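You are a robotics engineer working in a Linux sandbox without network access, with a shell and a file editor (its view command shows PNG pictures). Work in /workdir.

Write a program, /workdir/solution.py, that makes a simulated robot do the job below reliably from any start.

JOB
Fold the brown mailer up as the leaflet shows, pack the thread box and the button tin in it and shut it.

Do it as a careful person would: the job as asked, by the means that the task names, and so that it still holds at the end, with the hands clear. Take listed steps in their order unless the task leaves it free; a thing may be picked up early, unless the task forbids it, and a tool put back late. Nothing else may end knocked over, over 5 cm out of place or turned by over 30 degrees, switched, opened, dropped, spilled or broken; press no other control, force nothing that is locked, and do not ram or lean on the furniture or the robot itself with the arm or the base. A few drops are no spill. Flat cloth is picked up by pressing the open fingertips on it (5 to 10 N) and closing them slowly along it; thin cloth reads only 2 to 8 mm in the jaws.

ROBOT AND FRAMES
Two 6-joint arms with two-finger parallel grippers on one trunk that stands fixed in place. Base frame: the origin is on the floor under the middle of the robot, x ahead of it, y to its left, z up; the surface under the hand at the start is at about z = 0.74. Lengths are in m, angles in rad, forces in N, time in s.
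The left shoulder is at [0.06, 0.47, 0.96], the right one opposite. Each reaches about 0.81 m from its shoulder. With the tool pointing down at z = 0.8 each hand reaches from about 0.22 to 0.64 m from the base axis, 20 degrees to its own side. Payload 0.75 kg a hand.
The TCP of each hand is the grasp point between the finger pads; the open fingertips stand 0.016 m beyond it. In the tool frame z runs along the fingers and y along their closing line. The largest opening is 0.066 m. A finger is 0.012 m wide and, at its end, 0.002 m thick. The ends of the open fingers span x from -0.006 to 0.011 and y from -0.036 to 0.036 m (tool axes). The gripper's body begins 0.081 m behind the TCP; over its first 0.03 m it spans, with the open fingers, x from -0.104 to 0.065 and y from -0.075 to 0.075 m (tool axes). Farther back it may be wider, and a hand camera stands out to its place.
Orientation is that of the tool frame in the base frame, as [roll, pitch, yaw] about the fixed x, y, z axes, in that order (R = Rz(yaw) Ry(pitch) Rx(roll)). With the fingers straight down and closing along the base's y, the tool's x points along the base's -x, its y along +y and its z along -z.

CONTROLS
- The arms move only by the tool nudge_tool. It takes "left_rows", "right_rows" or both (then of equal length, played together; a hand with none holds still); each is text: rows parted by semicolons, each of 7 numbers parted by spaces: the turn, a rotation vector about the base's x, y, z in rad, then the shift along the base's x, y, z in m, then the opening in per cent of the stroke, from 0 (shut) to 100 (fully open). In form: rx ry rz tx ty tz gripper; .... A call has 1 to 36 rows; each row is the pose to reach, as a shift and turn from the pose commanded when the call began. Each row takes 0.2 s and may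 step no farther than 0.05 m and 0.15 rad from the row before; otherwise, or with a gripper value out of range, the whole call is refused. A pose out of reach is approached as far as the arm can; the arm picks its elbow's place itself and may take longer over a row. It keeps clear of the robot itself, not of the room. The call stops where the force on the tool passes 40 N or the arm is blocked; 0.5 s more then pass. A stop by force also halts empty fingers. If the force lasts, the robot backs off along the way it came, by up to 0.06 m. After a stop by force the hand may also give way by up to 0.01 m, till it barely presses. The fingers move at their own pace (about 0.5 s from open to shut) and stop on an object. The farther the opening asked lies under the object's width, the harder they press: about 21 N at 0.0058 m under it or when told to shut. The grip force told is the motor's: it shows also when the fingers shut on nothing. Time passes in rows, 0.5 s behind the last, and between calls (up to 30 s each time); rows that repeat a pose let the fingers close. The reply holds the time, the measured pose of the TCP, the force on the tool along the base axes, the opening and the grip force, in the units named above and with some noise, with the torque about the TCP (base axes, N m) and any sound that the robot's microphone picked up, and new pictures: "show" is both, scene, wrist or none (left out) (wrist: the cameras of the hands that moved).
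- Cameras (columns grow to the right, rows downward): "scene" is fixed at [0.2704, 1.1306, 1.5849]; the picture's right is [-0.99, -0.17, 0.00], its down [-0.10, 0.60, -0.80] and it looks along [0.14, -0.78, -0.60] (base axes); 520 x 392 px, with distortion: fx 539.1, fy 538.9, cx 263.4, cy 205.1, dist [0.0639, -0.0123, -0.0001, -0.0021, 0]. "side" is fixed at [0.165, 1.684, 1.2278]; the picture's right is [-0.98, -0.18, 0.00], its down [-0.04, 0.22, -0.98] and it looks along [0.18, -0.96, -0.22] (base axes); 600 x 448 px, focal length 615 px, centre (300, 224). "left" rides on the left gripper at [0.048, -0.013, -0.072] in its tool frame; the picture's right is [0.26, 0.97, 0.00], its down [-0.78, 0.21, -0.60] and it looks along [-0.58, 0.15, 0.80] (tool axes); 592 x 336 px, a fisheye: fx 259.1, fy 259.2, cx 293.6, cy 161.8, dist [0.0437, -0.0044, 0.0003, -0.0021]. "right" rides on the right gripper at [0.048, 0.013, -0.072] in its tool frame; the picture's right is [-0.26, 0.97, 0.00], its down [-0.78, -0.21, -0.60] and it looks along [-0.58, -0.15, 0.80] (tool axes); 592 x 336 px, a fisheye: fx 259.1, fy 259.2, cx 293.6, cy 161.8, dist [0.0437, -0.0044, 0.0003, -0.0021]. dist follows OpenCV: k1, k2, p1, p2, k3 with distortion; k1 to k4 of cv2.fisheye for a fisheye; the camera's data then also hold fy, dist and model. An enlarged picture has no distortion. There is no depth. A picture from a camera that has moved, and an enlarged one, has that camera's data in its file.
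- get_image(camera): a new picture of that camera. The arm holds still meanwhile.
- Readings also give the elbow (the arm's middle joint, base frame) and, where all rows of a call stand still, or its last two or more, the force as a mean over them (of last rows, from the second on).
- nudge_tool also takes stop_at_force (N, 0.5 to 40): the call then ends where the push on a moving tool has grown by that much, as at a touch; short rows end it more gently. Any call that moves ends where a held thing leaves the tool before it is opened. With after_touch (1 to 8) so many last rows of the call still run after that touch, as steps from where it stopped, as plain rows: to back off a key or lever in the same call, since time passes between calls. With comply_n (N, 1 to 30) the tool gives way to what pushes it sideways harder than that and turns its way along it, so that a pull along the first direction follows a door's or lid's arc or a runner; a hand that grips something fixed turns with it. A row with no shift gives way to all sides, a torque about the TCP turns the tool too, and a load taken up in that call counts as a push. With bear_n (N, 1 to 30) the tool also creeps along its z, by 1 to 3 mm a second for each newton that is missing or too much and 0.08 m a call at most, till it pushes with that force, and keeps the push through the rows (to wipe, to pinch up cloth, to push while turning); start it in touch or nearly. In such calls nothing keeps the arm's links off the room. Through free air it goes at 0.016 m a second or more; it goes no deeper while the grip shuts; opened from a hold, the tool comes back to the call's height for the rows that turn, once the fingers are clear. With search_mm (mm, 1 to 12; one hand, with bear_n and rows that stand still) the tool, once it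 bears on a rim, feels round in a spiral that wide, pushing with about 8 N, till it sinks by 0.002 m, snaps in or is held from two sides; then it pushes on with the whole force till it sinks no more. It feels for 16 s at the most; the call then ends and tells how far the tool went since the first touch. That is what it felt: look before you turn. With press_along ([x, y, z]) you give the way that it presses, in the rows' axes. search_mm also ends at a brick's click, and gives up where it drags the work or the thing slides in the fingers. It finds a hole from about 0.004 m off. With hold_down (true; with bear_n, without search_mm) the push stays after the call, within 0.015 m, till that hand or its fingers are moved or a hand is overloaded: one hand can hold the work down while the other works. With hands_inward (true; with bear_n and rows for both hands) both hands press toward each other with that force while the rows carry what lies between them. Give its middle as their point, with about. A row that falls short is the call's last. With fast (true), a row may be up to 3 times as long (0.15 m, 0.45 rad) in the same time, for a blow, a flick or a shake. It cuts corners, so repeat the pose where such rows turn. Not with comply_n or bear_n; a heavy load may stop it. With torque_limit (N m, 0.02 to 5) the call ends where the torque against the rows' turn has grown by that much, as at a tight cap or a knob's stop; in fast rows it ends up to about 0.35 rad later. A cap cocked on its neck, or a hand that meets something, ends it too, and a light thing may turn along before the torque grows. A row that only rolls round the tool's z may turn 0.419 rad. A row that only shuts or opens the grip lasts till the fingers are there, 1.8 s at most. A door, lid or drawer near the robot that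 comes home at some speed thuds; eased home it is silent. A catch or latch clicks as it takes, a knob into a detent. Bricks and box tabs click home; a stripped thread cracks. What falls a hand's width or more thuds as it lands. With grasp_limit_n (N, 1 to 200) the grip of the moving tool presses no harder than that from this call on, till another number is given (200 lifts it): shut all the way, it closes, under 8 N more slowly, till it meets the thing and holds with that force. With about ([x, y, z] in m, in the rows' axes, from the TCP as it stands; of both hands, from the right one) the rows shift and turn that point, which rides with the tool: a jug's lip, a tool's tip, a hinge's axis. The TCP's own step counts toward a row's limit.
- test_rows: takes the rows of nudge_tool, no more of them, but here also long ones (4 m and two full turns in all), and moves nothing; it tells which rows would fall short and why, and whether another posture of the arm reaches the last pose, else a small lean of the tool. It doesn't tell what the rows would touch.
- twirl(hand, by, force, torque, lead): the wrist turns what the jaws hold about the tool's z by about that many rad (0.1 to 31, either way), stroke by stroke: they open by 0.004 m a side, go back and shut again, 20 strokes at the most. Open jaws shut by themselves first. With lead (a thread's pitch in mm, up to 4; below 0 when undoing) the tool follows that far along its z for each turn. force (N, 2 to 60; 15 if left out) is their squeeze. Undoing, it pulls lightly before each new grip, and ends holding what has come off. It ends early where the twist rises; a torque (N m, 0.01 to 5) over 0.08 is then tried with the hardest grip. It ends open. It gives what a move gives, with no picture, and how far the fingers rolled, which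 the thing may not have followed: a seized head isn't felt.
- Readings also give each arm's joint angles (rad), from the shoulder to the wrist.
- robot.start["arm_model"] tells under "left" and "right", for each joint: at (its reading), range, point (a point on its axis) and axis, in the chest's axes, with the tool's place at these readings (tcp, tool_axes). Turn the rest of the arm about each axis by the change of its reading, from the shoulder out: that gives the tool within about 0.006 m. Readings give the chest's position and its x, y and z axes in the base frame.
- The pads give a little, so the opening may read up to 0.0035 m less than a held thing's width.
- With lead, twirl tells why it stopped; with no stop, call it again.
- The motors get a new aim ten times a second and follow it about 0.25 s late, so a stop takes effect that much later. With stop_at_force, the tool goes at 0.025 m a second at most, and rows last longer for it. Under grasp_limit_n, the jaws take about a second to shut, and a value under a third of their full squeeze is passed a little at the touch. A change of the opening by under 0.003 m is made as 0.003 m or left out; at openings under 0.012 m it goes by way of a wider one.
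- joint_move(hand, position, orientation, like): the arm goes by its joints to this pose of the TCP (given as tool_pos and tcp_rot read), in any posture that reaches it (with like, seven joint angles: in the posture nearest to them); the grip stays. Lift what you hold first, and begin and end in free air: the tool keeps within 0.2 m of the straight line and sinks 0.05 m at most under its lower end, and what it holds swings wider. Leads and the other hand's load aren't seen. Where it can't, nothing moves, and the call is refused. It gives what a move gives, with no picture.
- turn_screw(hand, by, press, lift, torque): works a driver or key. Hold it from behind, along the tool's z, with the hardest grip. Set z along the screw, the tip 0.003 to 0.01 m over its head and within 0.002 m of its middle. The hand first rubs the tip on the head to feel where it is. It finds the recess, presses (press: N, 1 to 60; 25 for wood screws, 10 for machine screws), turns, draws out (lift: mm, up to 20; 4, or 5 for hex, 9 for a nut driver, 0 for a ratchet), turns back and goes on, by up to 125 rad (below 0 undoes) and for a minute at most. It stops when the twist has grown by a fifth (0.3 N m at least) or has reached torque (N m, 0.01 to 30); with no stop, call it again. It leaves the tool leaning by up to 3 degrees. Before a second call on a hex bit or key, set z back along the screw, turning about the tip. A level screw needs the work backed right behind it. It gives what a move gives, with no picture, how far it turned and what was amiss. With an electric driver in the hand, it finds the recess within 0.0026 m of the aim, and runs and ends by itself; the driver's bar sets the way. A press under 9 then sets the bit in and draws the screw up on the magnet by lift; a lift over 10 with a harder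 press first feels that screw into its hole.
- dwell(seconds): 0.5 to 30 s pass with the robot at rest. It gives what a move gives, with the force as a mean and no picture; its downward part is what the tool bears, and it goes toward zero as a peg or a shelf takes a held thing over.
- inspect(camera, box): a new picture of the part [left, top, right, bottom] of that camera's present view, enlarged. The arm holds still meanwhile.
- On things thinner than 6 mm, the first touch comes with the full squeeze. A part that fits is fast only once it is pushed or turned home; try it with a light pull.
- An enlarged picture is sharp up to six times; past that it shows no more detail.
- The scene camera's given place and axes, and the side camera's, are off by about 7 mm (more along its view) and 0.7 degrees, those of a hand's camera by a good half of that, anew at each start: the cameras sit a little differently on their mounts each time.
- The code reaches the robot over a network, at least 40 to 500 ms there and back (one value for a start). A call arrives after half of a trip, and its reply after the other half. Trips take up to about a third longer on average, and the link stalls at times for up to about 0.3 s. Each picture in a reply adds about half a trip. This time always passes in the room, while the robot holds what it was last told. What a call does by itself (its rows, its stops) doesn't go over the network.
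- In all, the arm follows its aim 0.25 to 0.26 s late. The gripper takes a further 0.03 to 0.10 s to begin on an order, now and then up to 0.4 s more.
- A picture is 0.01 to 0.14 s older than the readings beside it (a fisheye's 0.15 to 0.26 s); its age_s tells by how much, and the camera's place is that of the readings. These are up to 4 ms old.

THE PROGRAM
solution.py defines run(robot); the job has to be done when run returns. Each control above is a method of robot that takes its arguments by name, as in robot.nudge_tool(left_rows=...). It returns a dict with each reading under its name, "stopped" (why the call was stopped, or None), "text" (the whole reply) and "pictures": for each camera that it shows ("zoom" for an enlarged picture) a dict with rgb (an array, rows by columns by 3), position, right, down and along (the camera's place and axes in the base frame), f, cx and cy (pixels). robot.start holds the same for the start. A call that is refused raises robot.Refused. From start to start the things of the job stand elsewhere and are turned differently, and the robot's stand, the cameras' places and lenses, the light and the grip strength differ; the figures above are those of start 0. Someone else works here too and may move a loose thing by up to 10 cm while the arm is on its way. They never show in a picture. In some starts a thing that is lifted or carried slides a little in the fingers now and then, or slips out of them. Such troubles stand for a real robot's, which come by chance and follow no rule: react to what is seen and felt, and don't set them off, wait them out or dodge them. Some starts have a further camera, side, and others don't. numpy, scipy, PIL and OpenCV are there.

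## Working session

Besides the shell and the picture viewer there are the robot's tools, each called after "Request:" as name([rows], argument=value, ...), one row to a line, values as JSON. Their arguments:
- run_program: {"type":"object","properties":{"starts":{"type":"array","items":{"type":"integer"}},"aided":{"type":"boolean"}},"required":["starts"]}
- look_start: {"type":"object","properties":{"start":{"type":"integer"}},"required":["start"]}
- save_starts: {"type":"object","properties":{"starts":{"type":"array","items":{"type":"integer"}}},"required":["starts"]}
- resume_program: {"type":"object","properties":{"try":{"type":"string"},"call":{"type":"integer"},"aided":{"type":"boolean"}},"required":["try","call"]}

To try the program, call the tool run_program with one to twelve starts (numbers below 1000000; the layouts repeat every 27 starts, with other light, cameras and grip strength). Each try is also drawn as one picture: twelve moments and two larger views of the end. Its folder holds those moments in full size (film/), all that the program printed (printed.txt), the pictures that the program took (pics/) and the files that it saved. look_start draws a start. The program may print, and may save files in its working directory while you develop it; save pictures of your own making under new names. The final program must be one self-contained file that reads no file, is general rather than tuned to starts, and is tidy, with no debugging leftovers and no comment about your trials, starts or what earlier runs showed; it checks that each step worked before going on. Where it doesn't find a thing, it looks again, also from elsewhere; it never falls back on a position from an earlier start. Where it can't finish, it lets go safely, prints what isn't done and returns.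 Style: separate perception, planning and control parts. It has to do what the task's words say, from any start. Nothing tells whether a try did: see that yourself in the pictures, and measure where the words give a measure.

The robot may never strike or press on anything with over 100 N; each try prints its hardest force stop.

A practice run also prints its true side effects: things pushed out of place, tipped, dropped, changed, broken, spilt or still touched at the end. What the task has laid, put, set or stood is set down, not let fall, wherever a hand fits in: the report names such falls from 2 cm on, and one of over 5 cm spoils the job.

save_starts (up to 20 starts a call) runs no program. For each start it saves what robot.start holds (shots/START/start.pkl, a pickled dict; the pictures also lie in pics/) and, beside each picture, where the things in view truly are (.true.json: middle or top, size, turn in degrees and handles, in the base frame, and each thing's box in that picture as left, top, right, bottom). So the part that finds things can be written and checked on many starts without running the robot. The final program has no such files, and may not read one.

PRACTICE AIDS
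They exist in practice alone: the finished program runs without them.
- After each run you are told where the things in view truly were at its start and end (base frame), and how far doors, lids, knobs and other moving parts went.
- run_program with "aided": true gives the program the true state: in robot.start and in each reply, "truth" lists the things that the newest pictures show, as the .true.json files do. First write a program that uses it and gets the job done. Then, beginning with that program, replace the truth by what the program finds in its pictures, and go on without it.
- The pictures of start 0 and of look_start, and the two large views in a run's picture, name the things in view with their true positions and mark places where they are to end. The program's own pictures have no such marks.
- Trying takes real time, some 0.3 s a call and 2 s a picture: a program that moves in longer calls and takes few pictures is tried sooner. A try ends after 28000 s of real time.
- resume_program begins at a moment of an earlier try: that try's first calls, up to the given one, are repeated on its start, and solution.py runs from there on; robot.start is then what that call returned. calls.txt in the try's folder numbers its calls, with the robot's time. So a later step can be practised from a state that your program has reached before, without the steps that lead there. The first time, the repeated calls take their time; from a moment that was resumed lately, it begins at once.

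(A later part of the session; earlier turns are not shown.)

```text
truly, at the end (base frame, m): brown mailer middle [0.349, 0.088, 0.741], turned -93.0 degrees; thread box middle [0.357, 0.133, 0.752], turned 167.0 degrees; brown mailer inside top [0.353, 0.088, 0.743], turned -93.0 degrees; button tin middle [0.35, 0.064, 0.751], turned 137.0 degrees; brown mailer left wall top middle [0.353, 0.173, 0.801], turned to 87.0 degrees (shut 90.0, open 0.0); brown mailer left outer wall middle [0.353, 0.176, 0.771], turned to 89.5 degrees (shut 90.0, open 0.0); brown mailer left lid wing middle [0.354, 0.165, 0.777], turned to 89.0 degrees (shut 90.0, open 0.0); brown mailer left front ear middle [0.324, 0.174, 0.77], turned to 89.4 degrees (shut 90.0, open 0.0); brown mailer left inner wall middle [0.353, 0.169, 0.772], turned to 92.3 degrees (shut 90.0, open 0.0); brown mailer left back ear middle [0.381, 0.171, 0.769], turned to 89.5 degrees (shut 90.0, open 0.0); brown mailer lid middle [0.349, 0.088, 0.798], turned to 91.4 degrees (shut 90.0, open 0.0); goods tray middle [0.451, -0.197, 0.746], turned -170.0 degrees; brown mailer front wall middle [0.297, 0.091, 0.771], turned to 89.1 degrees (shut 90.0, open 0.0); brown mailer tuck flap middle [0.3, 0.091, 0.77], turned to 88.2 degrees (shut 90.0, open 0.0); brown mailer back wall middle [0.399, 0.085, 0.771], turned to 91.3 degrees (shut 90.0, open 0.0); brown mailer right wall top middle [0.344, 0.003, 0.801], turned to 83.2 degrees (shut 90.0, open 0.0)
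truly, parts that move: brown mailer front wall turns from 90 (shut) to 0 (open) degrees: 0 at the start, 0 to 143.7 on the way, 89.1 at the end; brown mailer right outer wall turns from 90 (shut) to 0 (open) degrees: -0 at the start, -0 to 90.4 on the way, 89.6 at the end; brown mailer right front ear turns from 90 (shut) to 0 (open) degrees: -0 at the start, -15.1 to 142.9 on the way, 89.4 at the end; brown mailer back wall turns from 90 (shut) to 0 (open) degrees: -0 at the start, -0 to 149.9 on the way, 91.3 at the end; brown mailer right wall top turns from 90 (shut) to 0 (open) degrees: -0 at the start, -0 to 98.3 on the way, 83.2 at the end; brown mailer right back ear turns from 90 (shut) to 0 (open) degrees: 0 at the start, -34.3 to 156.7 on the way, 89.5 at the end; brown mailer left front ear turns from 90 (shut) to 0 (open) degrees: -0 at the start, -15.1 to 159.2 on the way, 89.4 at the end; brown mailer left outer wall turns from 90 (shut) to 0 (open) degrees: -0 at the start, -0 to 90.4 on the way, 89.5 at the end
step 20 DONE

start 22: the program ran to its end; ended at 1100 s after 490 calls; force stops 0; side effects: none; picture: runs/072_start22/film.png
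truly, at the start (base frame, m): brown mailer middle [0.286, 0.148, 0.741], turned -94.0 degrees; thread box middle [0.415, -0.281, 0.753], turned 105.0 degrees; brown mailer inside top [0.29, 0.147, 0.743], turned -94.0 degrees; button tin middle [0.495, -0.253, 0.752], turned 119.0 degrees; brown mailer back wall middle [0.367, 0.143, 0.741], turned to -0.0 degrees (shut 90.0, open 0.0); brown mailer lid middle [0.446, 0.138, 0.741], turned to -0.0 degrees (shut 90.0, open 0.0); brown mailer left back ear middle [0.372, 0.25, 0.741], turned to 0.0 degrees (shut 90.0, open 0.0); brown mailer left lid wing middle [0.452, 0.236, 0.741], turned to 0.0 degrees (shut 90.0, open 0.0); brown mailer right back ear middle [0.359, 0.036, 0.741], turned to 0.0 degrees (shut 90.0, open 0.0); brown mailer right lid wing middle [0.44, 0.039, 0.741], turned to 0.0 degrees (shut 90.0, open 0.0); brown mailer tuck flap middle [0.522, 0.133, 0.741], turned to -0.0 degrees (shut 90.0, open 0.0); brown mailer left outer wall middle [0.293, 0.266, 0.741], turned to -0.0 degrees (shut 90.0, open 0.0); brown mailer right outer wall middle [0.279, 0.03, 0.741], turned to -0.0 degrees (shut 90.0, open 0.0); brown mailer left wall top middle [0.295, 0.298, 0.741], turned to -0.0 degrees (shut 90.0, open 0.0); brown mailer front wall middle [0.205, 0.153, 0.741], turned to -0.0 degrees (shut 90.0, open 0.0); brown mailer right wall top middle [0.277, -0.003, 0.741], turned to -0.0 degrees (shut 90.0, open 0.0)
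truly, at the end (base frame, m): brown mailer middle [0.346, 0.085, 0.741], turned -87.0 degrees; thread box middle [0.346, 0.127, 0.752], turned -7.0 degrees; brown mailer inside top [0.35, 0.085, 0.743], turned -87.0 degrees; button tin middle [0.35, 0.06, 0.751], turned 137.0 degrees; brown mailer left wall top middle [0.342, 0.17, 0.8], turned to 93.2 degrees (shut 90.0, open 0.0); brown mailer left outer wall middle [0.342, 0.173, 0.771], turned to 89.5 degrees (shut 90.0, open 0.0); brown mailer left lid wing middle [0.343, 0.162, 0.777], turned to 89.0 degrees (shut 90.0, open 0.0); brown mailer left back ear middle [0.37, 0.172, 0.769], turned to 89.5 degrees (shut 90.0, open 0.0); brown mailer left inner wall middle [0.342, 0.166, 0.771], turned to 86.1 degrees (shut 90.0, open 0.0); brown mailer left front ear middle [0.313, 0.168, 0.77], turned to 89.4 degrees (shut 90.0, open 0.0); goods tray middle [0.453, -0.268, 0.746], turned 109.0 degrees; brown mailer lid middle [0.347, 0.085, 0.798], turned to 91.4 degrees (shut 90.0, open 0.0); brown mailer back wall middle [0.397, 0.088, 0.771], turned to 91.3 degrees (shut 90.0, open 0.0); brown mailer tuck flap middle [0.298, 0.082, 0.77], turned to 88.2 degrees (shut 90.0, open 0.0); brown mailer front wall middle [0.295, 0.082, 0.771], turned to 89.1 degrees (shut 90.0, open 0.0); brown mailer right wall top middle [0.351, 0.0, 0.801], turned to 81.8 degrees (shut 90.0, open 0.0)
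truly, parts that move: brown mailer back wall turns from 90 (shut) to 0 (open) degrees: -0 at the start, -0 to 150.6 on the way, 91.3 at the end; brown mailer lid turns from 90 (shut) to 0 (open) degrees: -0 at the start, -2.1 to 91.4 on the way, 91.4 at the end; brown mailer left back ear turns from 90 (shut) to 0 (open) degrees: 0 at the start, -37 to 159.5 on the way, 89.5 at the end; brown mailer left lid wing turns from 90 (shut) to 0 (open) degrees: 0 at the start, -2.3 to 149.3 on the way, 89 at the end; brown mailer right back ear turns from 90 (shut) to 0 (open) degrees: 0 at the start, -37 to 153.6 on the way, 89.5 at the end; brown mailer right lid wing turns from 90 (shut) to 0 (open) degrees: 0 at the start, -9.9 to 151 on the way, 89.2 at the end; brown mailer tuck flap turns from 90 (shut) to 0 (open) degrees: -0 at the start, -0.3 to 122.1 on the way, 88.2 at the end; brown mailer left outer wall turns from 90 (shut) to 0 (open) degrees: -0 at the start, -0 to 90.5 on the way, 89.5 at the end
step 20 DONE

start 24: the program ran to its end; ended at 949 s after 465 calls; force stops 0; side effects: none; picture: runs/072_start24/film.png
truly, at the start (base frame, m): brown mailer middle [0.353, 0.152, 0.741], turned -71.0 degrees; thread box middle [0.495, -0.186, 0.753], turned -163.0 degrees; brown mailer inside top [0.357, 0.153, 0.743], turned -71.0 degrees; button tin middle [0.464, -0.107, 0.752], turned -149.0 degrees; brown mailer left back ear middle [0.392, 0.279, 0.741], turned to 0.0 degrees (shut 90.0, open 0.0); brown mailer back wall middle [0.429, 0.179, 0.741], turned to -0.0 degrees (shut 90.0, open 0.0); brown mailer left outer wall middle [0.314, 0.263, 0.741], turned to -0.0 degrees (shut 90.0, open 0.0); brown mailer left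 lid wing middle [0.472, 0.298, 0.741], turned to 0.0 degrees (shut 90.0, open 0.0); brown mailer lid middle [0.504, 0.205, 0.741], turned to -0.0 degrees (shut 90.0, open 0.0); brown mailer left wall top middle [0.303, 0.294, 0.741], turned to -0.0 degrees (shut 90.0, open 0.0); brown mailer left inner wall middle [0.292, 0.324, 0.741], turned to -0.0 degrees (shut 90.0, open 0.0); brown mailer left front ear middle [0.242, 0.226, 0.741], turned to -0.0 degrees (shut 90.0, open 0.0); brown mailer front wall middle [0.277, 0.125, 0.741], turned to 0.0 degrees (shut 90.0, open 0.0); brown mailer right back ear middle [0.464, 0.077, 0.741], turned to 0.0 degrees (shut 90.0, open 0.0); brown mailer tuck flap middle [0.576, 0.23, 0.741], turned to -0.0 degrees (shut 90.0, open 0.0); brown mailer right lid wing middle [0.537, 0.112, 0.741], turned to 0.0 degrees (shut 90.0, open 0.0)
truly, at the end (base frame, m): brown mailer middle [0.354, 0.085, 0.741], turned -87.0 degrees; thread box middle [0.357, 0.129, 0.752], turned 173.0 degrees; brown mailer inside top [0.358, 0.085, 0.743], turned -87.0 degrees; button tin middle [0.358, 0.058, 0.751], turned 156.0 degrees; brown mailer left wall top middle [0.351, 0.17, 0.8], turned to 92.8 degrees (shut 90.0, open 0.0); brown mailer left outer wall middle [0.35, 0.173, 0.771], turned to 89.5 degrees (shut 90.0, open 0.0); brown mailer left lid wing middle [0.352, 0.162, 0.777], turned to 89.0 degrees (shut 90.0, open 0.0); brown mailer left inner wall middle [0.351, 0.166, 0.772], turned to 86.5 degrees (shut 90.0, open 0.0); brown mailer left back ear middle [0.379, 0.171, 0.769], turned to 89.5 degrees (shut 90.0, open 0.0); brown mailer left front ear middle [0.321, 0.168, 0.77], turned to 89.5 degrees (shut 90.0, open 0.0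); brown mailer lid middle [0.355, 0.085, 0.798], turned to 91.4 degrees (shut 90.0, open 0.0); brown mailer back wall middle [0.405, 0.087, 0.771], turned to 91.2 degrees (shut 90.0, open 0.0); goods tray middle [0.481, -0.148, 0.746], turned -159.0 degrees; brown mailer front wall middle [0.302, 0.082, 0.771], turned to 89.2 degrees (shut 90.0, open 0.0); brown mailer tuck flap middle [0.305, 0.083, 0.77], turned to 88.1 degrees (shut 90.0, open 0.0); brown mailer right wall top middle [0.358, 0.0, 0.801], turned to 86.9 degrees (shut 90.0, open 0.0)
truly, parts that move: brown mailer left back ear turns from 90 (shut) to 0 (open) degrees: 0 at the start, -31.3 to 158 on the way, 89.5 at the end; brown mailer back wall turns from 90 (shut) to 0 (open) degrees: -0 at the start, -0 to 149.2 on the way, 91.2 at the end; brown mailer left outer wall turns from 90 (shut) to 0 (open) degrees: -0 at the start, -0 to 90.5 on the way, 89.5 at the end; brown mailer left lid wing turns from 90 (shut) to 0 (open) degrees: 0 at the start, 0 to 147.9 on the way, 89 at the end; brown mailer lid turns from 90 (shut) to 0 (open) degrees: -0 at the start, -3 to 91.5 on the way, 91.4 at the end; brown mailer left wall top turns from 90 (shut) to 0 (open) degrees: -0 at the start, -0 to 98.7 on the way, 92.8 at the end; brown mailer left inner wall turns from 90 (shut) to 0 (open) degrees: -0 at the start, -0 to 110.1 on the way, 86.5 at the end; brown mailer left front ear turns from 90 (shut) to 0 (open) degrees: -0 at the start, -19.7 to 164.6 on the way, 89.5 at the end
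step 20 DONE

start 25: the program ran to its end; ended at 1111 s after 481 calls; force stops 0; side effects: none; picture: runs/072_start25/film.png
truly, at the start (base frame, m): brown mailer middle [0.31, 0.174, 0.741], turned -84.0 degrees; thread box middle [0.39, -0.185, 0.753], turned -107.0 degrees; brown mailer inside top [0.314, 0.175, 0.743], turned -84.0 degrees; button tin middle [0.307, -0.165, 0.752], turned -93.0 degrees; brown mailer back wall middle [0.391, 0.183, 0.741], turned to -0.0 degrees (shut 90.0, open 0.0); brown mailer left back ear middle [0.378, 0.289, 0.741], turned to 0.0 degrees (shut 90.0, open 0.0); brown mailer lid middle [0.47, 0.191, 0.741], turned to -0.0 degrees (shut 90.0, open 0.0); brown mailer left lid wing middle [0.46, 0.289, 0.741], turned to 0.0 degrees (shut 90.0, open 0.0); brown mailer left outer wall middle [0.298, 0.292, 0.741], turned to -0.0 degrees (shut 90.0, open 0.0); brown mailer left wall top middle [0.295, 0.324, 0.741], turned to -0.0 degrees (shut 90.0, open 0.0); brown mailer right back ear middle [0.4, 0.076, 0.741], turned to 0.0 degrees (shut 90.0, open 0.0); brown mailer tuck flap middle [0.545, 0.198, 0.741], turned to -0.0 degrees (shut 90.0, open 0.0); brown mailer right lid wing middle [0.48, 0.093, 0.741], turned to 0.0 degrees (shut 90.0, open 0.0); brown mailer right inner wall middle [0.329, -0.008, 0.741], turned to -0.0 degrees (shut 90.0, open 0.0); brown mailer left inner wall middle [0.291, 0.356, 0.741], turned to -0.0 degrees (shut 90.0, open 0.0); brown mailer front wall middle [0.23, 0.166, 0.741], turned to 0.0 degrees (shut 90.0, open 0.0)
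truly, at the end (base frame, m): brown mailer middle [0.347, 0.089, 0.741], turned -89.0 degrees; thread box middle [0.35, 0.135, 0.752], turned 170.0 degrees; brown mailer inside top [0.351, 0.089, 0.743], turned -89.0 degrees; button tin middle [0.353, 0.064, 0.751], turned 179.0 degrees; brown mailer left wall top middle [0.345, 0.174, 0.801], turned to 84.1 degrees (shut 90.0, open 0.0); brown mailer left outer wall middle [0.345, 0.177, 0.771], turned to 89.6 degrees (shut 90.0, open 0.0); brown mailer left lid wing middle [0.347, 0.166, 0.777], turned to 89.0 degrees (shut 90.0, open 0.0); brown mailer left inner wall middle [0.346, 0.17, 0.773], turned to 95.1 degrees (shut 90.0, open 0.0); brown mailer left back ear middle [0.374, 0.174, 0.769], turned to 89.5 degrees (shut 90.0, open 0.0); brown mailer left front ear middle [0.316, 0.173, 0.77], turned to 89.4 degrees (shut 90.0, open 0.0); goods tray middle [0.348, -0.177, 0.746], turned -103.0 degrees; brown mailer lid middle [0.348, 0.089, 0.798], turned to 91.3 degrees (shut 90.0, open 0.0); brown mailer back wall middle [0.398, 0.09, 0.771], turned to 91.3 degrees (shut 90.0, open 0.0); brown mailer front wall middle [0.295, 0.088, 0.771], turned to 89.1 degrees (shut 90.0, open 0.0); brown mailer tuck flap middle [0.298, 0.088, 0.77], turned to 88.2 degrees (shut 90.0, open 0.0); yellow t-shirt middle [0.633, -0.401, 0.772], its own corners (two of the hem, then the upper outer ends) [[0.554, -0.405, 0.741], [0.626, -0.397, 0.741], [0.682, -0.499, 0.741], [0.578, -0.324, 0.741]], the middle of its top edge [0.717, -0.423, 0.745], 21% lying open
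truly, parts that move: brown mailer back wall turns from 90 (shut) to 0 (open) degrees: -0 at the start, -0 to 151.7 on the way, 91.3 at the end; brown mailer left back ear turns from 90 (shut) to 0 (open) degrees: 0 at the start, -41.3 to 159.7 on the way, 89.5 at the end; brown mailer lid turns from 90 (shut) to 0 (open) degrees: -0 at the start, -2.3 to 91.4 on the way, 91.3 at the end; brown mailer left lid wing turns from 90 (shut) to 0 (open) degrees: 0 at the start, 0 to 143.4 on the way, 89 at the end; brown mailer left outer wall turns from 90 (shut) to 0 (open) degrees: -0 at the start, -0 to 90.5 on the way, 89.6 at the end; brown mailer left wall top turns from 90 (shut) to 0 (open) degrees: -0 at the start, -0 to 98.3 on the way, 84.1 at the end; brown mailer right back ear turns from 90 (shut) to 0 (open) degrees: 0 at the start, -41.3 to 154.9 on the way, 89.5 at the end; brown mailer tuck flap turns from 90 (shut) to 0 (open) degrees: -0 at the start, -0 to 119.8 on the way, 88.2 at the end
step 20 DONE

start 26: the program ran to its end; ended at 1151 s after 598 calls; force stops 0; side effects: none; picture: runs/072_start26/film.png
truly, at the start (base frame, m): brown mailer middle [0.393, 0.046, 0.741], turned -72.0 degrees; thread box middle [0.39, -0.247, 0.753], turned 54.0 degrees; brown mailer inside top [0.397, 0.048, 0.743], turned -72.0 degrees; button tin middle [0.462, -0.292, 0.752], turned 68.0 degrees; brown mailer left front ear middle [0.285, 0.124, 0.741], turned to -0.0 degrees (shut 90.0, open 0.0); brown mailer left outer wall middle [0.357, 0.159, 0.741], turned to -0.0 degrees (shut 90.0, open 0.0); brown mailer front wall middle [0.317, 0.022, 0.741], turned to 0.0 degrees (shut 90.0, open 0.0); brown mailer left wall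 top middle [0.347, 0.19, 0.741], turned to -0.0 degrees (shut 90.0, open 0.0); goods tray middle [0.424, -0.268, 0.746], turned 58.0 degrees; brown mailer left inner wall middle [0.337, 0.22, 0.741], turned to -0.0 degrees (shut 90.0, open 0.0); brown mailer left back ear middle [0.436, 0.173, 0.741], turned to 0.0 degrees (shut 90.0, open 0.0); brown mailer back wall middle [0.471, 0.072, 0.741], turned to -0.0 degrees (shut 90.0, open 0.0); brown mailer right front ear middle [0.351, -0.08, 0.741], turned to -0.0 degrees (shut 90.0, open 0.0); brown mailer right outer wall middle [0.43, -0.066, 0.741], turned to -0.0 degrees (shut 90.0, open 0.0); brown mailer left lid wing middle [0.516, 0.19, 0.741], turned to 0.0 degrees (shut 90.0, open 0.0); brown mailer right inner wall middle [0.45, -0.127, 0.741], turned to -0.0 degrees (shut 90.0, open 0.0)
truly, at the end (base frame, m): brown mailer middle [0.363, 0.091, 0.741], turned -96.0 degrees; thread box middle [0.375, 0.138, 0.752], turned -13.0 degrees; brown mailer inside top [0.367, 0.09, 0.743], turned -96.0 degrees; button tin middle [0.358, 0.066, 0.751], turned 58.0 degrees; brown mailer left wall top middle [0.372, 0.176, 0.8], turned to 94.8 degrees (shut 90.0, open 0.0); brown mailer left front ear middle [0.343, 0.179, 0.77], turned to 89.4 degrees (shut 90.0, open 0.0); brown mailer left outer wall middle [0.372, 0.179, 0.771], turned to 89.6 degrees (shut 90.0, open 0.0); goods tray middle [0.424, -0.268, 0.746], turned 58.0 degrees; brown mailer left lid wing middle [0.372, 0.168, 0.777], turned to 89.0 degrees (shut 90.0, open 0.0); brown mailer left inner wall middle [0.372, 0.172, 0.771], turned to 84.5 degrees (shut 90.0, open 0.0); brown mailer left back ear middle [0.4, 0.173, 0.769], turned to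 89.5 degrees (shut 90.0, open 0.0); brown mailer lid middle [0.363, 0.091, 0.798], turned to 91.3 degrees (shut 90.0, open 0.0); brown mailer front wall middle [0.311, 0.096, 0.771], turned to 89.1 degrees (shut 90.0, open 0.0); brown mailer tuck flap middle [0.314, 0.096, 0.77], turned to 88.2 degrees (shut 90.0, open 0.0); brown mailer back wall middle [0.413, 0.086, 0.771], turned to 91.3 degrees (shut 90.0, open 0.0); brown mailer right wall top middle [0.354, 0.006, 0.801], turned to 86.2 degrees (shut 90.0, open 0.0)
truly, parts that move: brown mailer left front ear turns from 90 (shut) to 0 (open) degrees: -0 at the start, -12.7 to 157 on the way, 89.4 at the end; brown mailer left outer wall turns from 90 (shut) to 0 (open) degrees: -0 at the start, -0.1 to 90.4 on the way, 89.6 at the end; brown mailer front wall turns from 90 (shut) to 0 (open) degrees: 0 at the start, 0 to 142.5 on the way, 89.1 at the end; brown mailer left wall top turns from 90 (shut) to 0 (open) degrees: -0 at the start, -0 to 98.3 on the way, 94.8 at the end; brown mailer left inner wall turns from 90 (shut) to 0 (open) degrees: -0 at the start, -0 to 111.7 on the way, 84.5 at the end; brown mailer left back ear turns from 90 (shut) to 0 (open) degrees: 0 at the start, -34.5 to 157.8 on the way, 89.5 at the end; brown mailer back wall turns from 90 (shut) to 0 (open) degrees: -0 at the start, -0 to 150 on the way, 91.3 at the end; brown mailer right front ear turns from 90 (shut) to 0 (open) degrees: -0 at the start, -12.7 to 138.5 on the way, 89.4 at the end
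step 20 DONE
```

```bash
cd /workdir && cp -r src src_bak13
grep -H -E "RECOVER|Fail|FAIL|stop" runs/072_start*/say.txt | cut -c1-220 | head -60; cat dev.py
```

```text
runs/072_start11/say.txt: RECOVER[425] it did not hold
runs/072_start22/say.txt: RECOVER[373] the fingers missed the button tin pack:1917 fetch:1906 pick_up:1580
runs/072_start26/say.txt: RECOVER[495] it did not hold
runs/072_start26/say.txt: RECOVER[550] it did not hold
runs/072_start4/say.txt: RECOVER[450] it did not hold

# ---- development harness
import pickle, zlib, base64, json, traceback
np.set_printoptions(precision=1, suppress=True, linewidth=200)
class Spy:
    def __init__(s, robot, calls=0): s._r=robot; s.start=robot.start; s.Refused=robot.Refused; s.calls=calls; s.log=[]; s.obs=[]; s.truth={}; s.arms=None; s.t=0; s._t(robot.start)
    def _t(s,r):
        s.t=r.get('t',s.t)
        for t in r.get('truth',[]): s.truth[t['name'].replace('brown mailer ','')]=dict(t,call=s.calls)
    def __getattr__(s,n):
        f=getattr(s._r,n)
        def g(**kw):
            r=f(**kw); s.calls+=1; s._t(r)
            e=dict(call=s.calls,fn=n,kw={k:v for k,v in kw.items() if not k.endswith('rows')},moved=[k[:-5] for k in kw if k.endswith('rows')],r={k:v for k,v in r.items() if k!='pictures'},
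                   where=[(x.name,x.lineno) for x in traceback.extract_stack()[-8:-1]])
            if s.arms:
                e['hands']={k:dict(aim=h.aim.copy(),cmd=h.command.copy(),heading=h.heading.copy(),trim=h.trim.copy(),offsets=h.offsets.copy(),mount=h.mount.copy(),joints=h.joints.copy(),grip=h.grip) for k,h in s.arms.hands.items()}
                e['frame']=s.job.mailer.frame
            s.log.append(e)
            if r.get('heard'): say('  [%d] heard %s'%(s.calls,r['heard']))
            if r.get('stopped'): say('  [%d] %s'%(s.calls,'(left tool)' if 'left the tool' in r['stopped'] else r['stopped'][11:70]))
            return r
        return g
LOG=[]
def say(*a): LOG.append(' '.join(map(str,a)))
def checkpoint(job,name):
    A=job.arms; sp=A.robot; r=A.reply; A.robot=A.reply=None
    class P(pickle.Pickler):
        def reducer_override(s,o):
            if isinstance(o,type) and o.__name__ in CLASSES: return str,('@'+o.__name__,)
            if type(o).__name__ in CLASSES and not isinstance(o,type): return dict,(),None,None,iter([('@',type(o).__name__)]+list(o.__dict__.items()))
            return NotImplemented
    with open(f'ck_{name}.pkl','wb') as f: P(f).dump((sp.calls,job))
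    A.robot,A.reply=sp,r
CLASSES=('Job','Arms','Hand','Kinematics','Mailer','Good','Skills')
def loadobj(o,seen=None):
    seen={} if seen is None else seen
    if isinstance(o,(dict,list)) and id(o) in seen: return seen[id(o)]
    if isinstance(o,dict) and '@' in o:
        x=seen[id(o)]=object.__new__(globals()[o['@']]); x.__dict__.update({k:loadobj(v,seen) for k,v in o.items() if k!='@'}); return x
    if isinstance(o,dict): x=seen[id(o)]={}; x.update({k:loadobj(v,seen) for k,v in o.items()}); return x
    if isinstance(o,list): return [loadobj(v,seen) for v in o]
    return o
def begin(robot):
    if STATE:
        calls,o=pickle.loads(zlib.decompress(base64.b64decode(STATE))); job=loadobj(o); sp=Spy(robot,calls); job.arms.robot=sp
    else:
        sp=Spy(robot); job=Job(sp); job.cams={c:{k:v for k,v in d.items() if k!='rgb'} for c,d in robot.start['pictures'].items() if c in('scene','side')}; job.at=0
    sp.arms=job.arms; sp.job=job; return job
def sh(k): return ''.join(w[0] for w in k.split()).upper() if ' ' in k else k
TN={n:n+' wall' for n in('front','back','left outer','right outer','left inner','right inner')}
TN.update({'left top':'left wall top','right top':'right wall top','left wing':'left lid wing','right wing':'right lid wing','tuck':'tuck flap'})
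def fing(job,hand,tag=''):
    Mi=inverse(job.mailer.frame); w=hand.width/2+.0003
    f=lambda T:' '.join('(%.0f %.0f %.0f)'%tuple(p) for p in apply(Mi@T,[[0,w,0],[0,-w,0]] if w>.002 else [[0,0,0]])*1000)
    say(' ',hand.side[0],tag,f(hand.tip),'miss (%.0f %.0f %.0f)'%tuple(Mi[:3,:3]@(hand.tip-hand.goal)[:3,3]*1000),'w%.1f'%(hand.width*1000),'F(%.0f %.0f %.0f)'%tuple(Mi[:3,:3]@hand.force))
def zoom(job,c,half=.24,at=(0,0,.05)):
    p=Picture(dict(job.cams[c],rgb=np.zeros((4,4,3)))); P=apply(job.mailer.frame,at); px=p.project(P); r=p.focal[0]*half/np.linalg.norm(P-p.frame[:3,3])
    W,H=(520,392) if c=='scene' else (600,448)
    b=[int(max(0,px[0]-r)),int(max(0,px[1]-r*.75)),int(min(W,px[0]+r)),int(min(H,px[1]+r*.75))]
    return job.arms.robot.inspect(camera=c,box=b)['pictures']['zoom']
def fresh(job,c0): return {k:t for k,t in job.arms.robot.truth.items() if t['call']>c0}
def angles_of(T): return {n:T[TN.get(n,n)]['now'] for n in PANELS if TN.get(n,n) in T}
def line(T,only=None):
    m=T.get('brown mailer')
    return ('(%.0f %.0f %.0f y%.0f t%.0f) '%(*np.array(m['centre'])*1000,m['yaw']+90,m['tilt']) if m else '(?) ')+' '.join('%s=%.0f'%(sh(n),a) for n,a in angles_of(T).items() if (only is None and abs(a)>2) or (only and only(n,a)))
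def snap(job,cams=('side','scene'),half=.17,at=(0,0,.05),tag=''):
    c0=job.arms.robot.calls
    for c in cams:
        if c in job.cams: zoom(job,c,half,at)
    say('  S[%d]'%job.arms.robot.calls,tag,line(fresh(job,c0)))
def jpeg(a): return cv2.imencode('.png',np.asarray(a,np.uint8))[1].tobytes()
look0=Arms.look
def look(self,hand):
    name=hand.side
    raw={}; P=Picture.__init__
    def init(s,data,frame=None): raw.update(data); P(s,data,frame)
    Picture.__init__=init
    try: p=look0(self,hand)
    finally: Picture.__init__=P
    p.raw=dict(raw,rgb=jpeg(raw['rgb']),name=name); return p
Arms.look=look
def record(job,pictures,kind,changed,T):
    sp=job.arms.robot
    sp.obs.append(dict(call=sp.calls,kind=kind,changed=changed,step=job.at,frame=job.mailer.frame.copy(),angles=dict(job.mailer.angles),fixed=set(job.mailer.fixed),truth=T,holder=job.holder and job.holder.side,
        pics=[(p.raw,p.frame) for p in pictures],hands={k:(h.joints.copy(),h.width,h.offsets) for k,h in job.arms.hands.items()}))
def since(job,n):
    sp=job.arms.robot; return fresh(job,[e['call'] for e in sp.log if e['fn']=='get_image'][-n]-1)
measure0,note0,recover0,track0,locate0=Job.measure,Job.note,Job.recover,track,locate
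LAST={}
def track(*a): LAST['t']=track0(*a); return LAST['t']
def measure(job,pictures,changed,enough):
    sp=job.arms.robot; T=since(job,len(pictures)); record(job,pictures,'mailer',changed,T); old=dict(job.mailer.angles)
    ok=measure0(job,pictures,changed,enough); m,q=LAST['t']; t=T.get('brown mailer'); A=angles_of(T); yaw=np.degrees(rotvec(m.frame[:3,:3])[2]); few=len(changed)<9
    say(' O[%d] q%.2f (%.0f %.0f y%.0f)'%(sp.calls,q,*m.frame[:2,3]*1000,yaw),'d(%.0f %.0f %.0f)'%(*(m.frame[:2,3]-t['centre'][:2])*1000,yaw-t['yaw']-90) if t else '','t%.0f'%t['tilt'] if t and t['tilt']>2 else '',
        ' '.join('%s=%.0f/%s'%(sh(n),a,'%.0f'%A[n] if n in A else '?') for n,a in m.angles.items() if (few and n in changed) or abs(a-old[n])>4 or abs(a-A.get(n,a))>5))
    return ok
def note(job,good,pictures):
    ok=q=note0(job,good,pictures); T=since(job,len(pictures)); record(job,pictures,'good',good.name,T); t=T.get(good.name); f=good.frame
    say(' G[%d]'%job.arms.robot.calls,good.name,'q%.2f'%q,'' if good.frame is None else 'uv(%.0f %.0f)'%tuple(job.place_in_mailer(good)[:2]),
        '' if t is None else 'z%.0f t%.0f'%(t['centre'][2]*1000,t['tilt']),'' if t is None or f is None else 'd(%.0f %.0f %.0f)'%(*(f[:2,3]-t['centre'][:2])*1000,0 if good.round else (np.degrees(rotvec(f[:3,:3])[2])-t['yaw']+90)%180-90))
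    return ok
def trouble(e): return '%s %s'%(str(e)[:90],' '.join('%s:%d'%(f.name,f.lineno) for f in traceback.extract_tb(e.__traceback__)[1:] if f.name not in('play','move','follow','line')))
def recover(job,changed):
    import sys; e=sys._getframe(1).f_locals.get('trouble'); say(' RECOVER[%d]'%job.arms.robot.calls,trouble(e) if isinstance(e,Exception) else e)
    if STRICT: raise RuntimeError('strict')
    recover0(job,changed)
STRICT=False
Job.measure,Job.note,Job.recover=measure,note,recover
Hand.anchored=True; Mailer.fixed=set()
def tell(n):
    f=getattr(Skills,n)
    def g(s,*a): say('  >',n,'[%d]'%s.arms.robot.calls); return f(s,*a)
    setattr(Skills,n,g)
for n in ('stroke_side','hold_ear','loosen_side','lay_wing_back','drag','put_back'): tell(n)
def go(job,last=99):
    if job.places is None: job.survey(); job.observe()
    S=job.steps()
    for k,s in enumerate(S):
        if job.at<=k<=last:
            job.at=k; checkpoint(job,'%02d'%k); say('#%d [%d] t%.0f %s'%(k,job.arms.robot.calls,job.arms.robot.t,s[0])); job.carry_out(s,S[k-1] if k else None); job.at=k+1
    if last==99: job.clear_hands()
def run(robot):
    job=begin(robot); out='DONE'
    try: experiment(job)
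    except Exception as e: out='FAILURE %s %s'%(type(e).__name__,trouble(e)); say(out)
    checkpoint(job,'end'); pickle.dump(job.arms.robot.log,open('log.pkl','wb')); pickle.dump(job.arms.robot.obs,open('obs.pkl','wb'))
    open('say.txt','w').write('\n'.join(LOG)+'\n'); print('step',job.at,out[:200])
```

View /workdir/runs/072_start26/film.png

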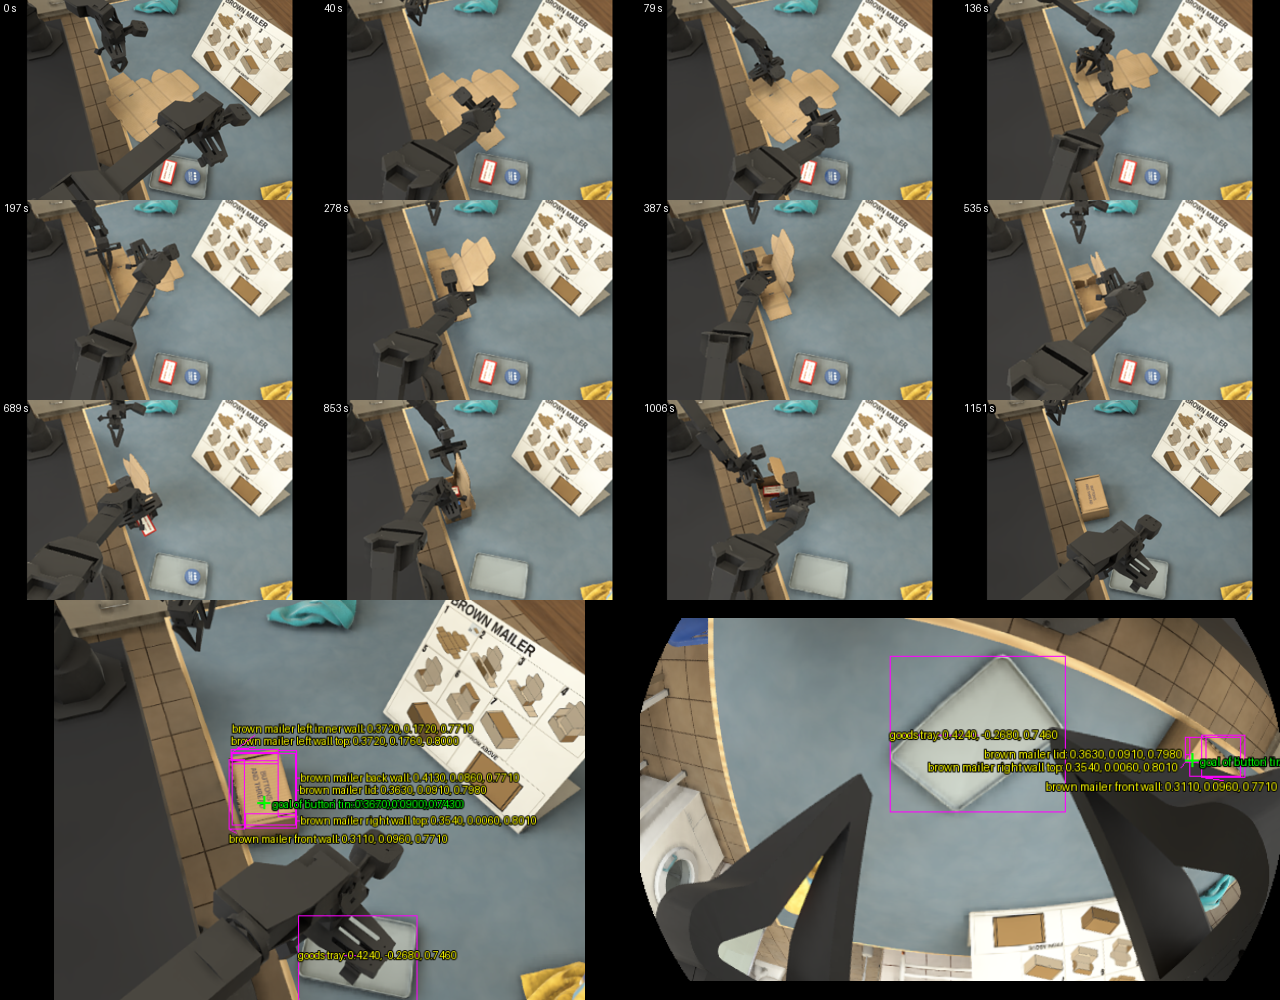

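```bash
cd /workdir && for s in 11 26 4; do echo == $s; awk '/^#16/{p=1} p' runs/072_start$s/say.txt | cut -c1-170; done; echo == 22; awk '/^#1[34]/{p=1} /^#16/{p=0} p' runs/072_start22/say.txt | cut -c1-170
```

```text
== 11
#16 [394] t784 fold the tuck flap in
 O[401] q0.91 (356 83 y2) d(-0 -1 0)  
 O[412] q0.99 (357 85 y3) d(2 -1 0)  tuck=62/61
#17 [412] t823 fold the right wing in
 O[425] q0.90 (346 82 y-2) d(1 -1 0)  LI=96/90 RW=33/29
 RECOVER[425] it did not hold
 O[429] q0.99 (347 82 y-2) d(2 -1 0)  LI=96/90 RW=33/29
 O[439] q0.88 (352 89 y-1) d(-1 -1 0)  LI=96/90 LW=88/101
 O[446] q0.94 (360 90 y-4) d(3 -0 0)  LI=96/90
 O[453] q0.88 (360 88 y-2) d(2 0 -0)  LT=84/89
 O[466] q0.97 (358 88 y-3) d(2 -0 -0)  LT=84/89 LI=96/90 RW=86/89
#18 [466] t933 shut the lid
 O[479] q0.98 (352 91 y-3) d(1 0 0)  lid=102/? LT=84/89 LI=96/90
#19 [479] t972 press the lid home
== 26
#16 [461] t870 fold the tuck flap in
 O[468] q0.70 (361 83 y4) d(2 1 1)  
 O[470] q0.75 (363 82 y4) d(4 -1 -0)  
 O[480] q0.86 (361 84 y5) d(3 -1 -0)  tuck=62/61
#17 [480] t912 fold the right wing in
 O[495] q0.91 (354 82 y0) d(3 1 -1)  RW=30/29
 RECOVER[495] it did not hold
 O[499] q0.88 (354 81 y0) d(3 0 -1)  RW=30/29
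 O[507] q0.75 (367 83 y-0) d(5 -0 -0)  LW=89/103
 O[514] q0.83 (374 87 y-5) d(4 1 -0)  
 O[522] q0.77 (375 87 y-5) d(4 1 -1)  
 O[536] q0.86 (373 87 y-5) d(5 -0 -1)  RW=87/87
#18 [536] t1022 shut the lid
 O[550] q0.82 (322 113 y3) d(3 1 -1)  lid=7/7 LT=84/95 LI=96/85 LW=89/80
 RECOVER[550] it did not hold
 O[560] q0.95 (322 112 y3) d(3 0 -1)  lid=6/7 tuck=73/72 LT=84/95 LI=96/85 LW=88/80
 O[569] q0.81 (363 83 y-0) d(1 -1 1)  LT=84/95 LI=96/85 LW=88/105
 O[576] q0.88 (376 87 y-6) d(4 -0 -0)  LT=84/95 LI=96/85
 O[590] q0.87 (365 91 y-6) d(2 0 -0)  lid=96/? LT=84/95 LI=96/84
#19 [590] t1137 press the lid home
== 4
#16 [418] t797 fold the tuck flap in
 O[425] q0.87 (356 79 y1) d(2 2 0)  
 O[437] q0.97 (359 79 y3) d(5 -1 1)  tuck=63/62
#17 [437] t835 fold the right wing in
 O[450] q0.94 (347 78 y-1) d(2 2 1)  LT=84/94 LI=96/86 RW=18/16
 RECOVER[450] it did not hold
 O[454] q0.81 (347 78 y-2) d(2 2 0)  LT=84/94 LI=96/86 RW=18/16
 O[464] q0.86 (356 89 y-1) d(3 3 1)  LT=84/94 LI=96/86 LW=89/100
 O[471] q0.91 (357 88 y-1) d(3 1 1)  LT=84/94 LI=96/86
 O[479] q0.87 (357 86 y0) d(2 3 0)  LT=84/96 LI=96/85
 O[494] q0.94 (357 85 y-0) d(4 1 1)  LT=84/95 LI=96/85 RW=85/86
#18 [494] t943 shut the lid
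 O[507] q0.98 (347 86 y1) d(-0 1 1)  lid=108/? LT=84/94 LI=96/86
#19 [507] t981 press the lid home
== 22
#13 [350] t767 make room for the button tin
 O[358] q0.96 (356 88 y3) d(1 1 -0)  
 G[358] thread box q1.06 uv(6 48) z752 t0 d(0 5 2)
#14 [358] t792 pack the button tin
 G[361] button tin q0.00  z752 t0 
 G[363] button tin q0.00  z752 t0 
 G[365] button tin q0.70 uv(123 -346) z752 t0 d(2 2 0)
 G[367] button tin q1.02 uv(125 -345) z752 t0 d(4 3 0)
 RECOVER[373] the fingers missed the button tin pack:1917 fetch:1906 pick_up:1580
 O[380] q0.97 (355 88 y3) d(0 1 -0)  
 G[380] button tin q0.00  z752 t0 
 G[383] button tin q0.00  z752 t0 
 G[385] button tin q0.00  z752 t0 
 G[387] button tin q0.99 uv(92 -351) z752 t0 d(1 2 0)
 G[389] button tin q1.01 uv(93 -350) z752 t0 d(3 2 0)
 O[397] q0.98 (355 87 y3) d(-0 -0 -0)  
 O[411] q0.95 (354 84 y4) d(-0 1 0)  
 G[411] button tin q0.64 uv(4 -16) z751 t0 d(2 10 0)
#15 [411] t894 fold the left wing in
 O[418] q0.89 (353 82 y4) d(-1 -2 1)  
 O[433] q0.97 (353 83 y3) d(-0 1 1)  LW=90/88
```

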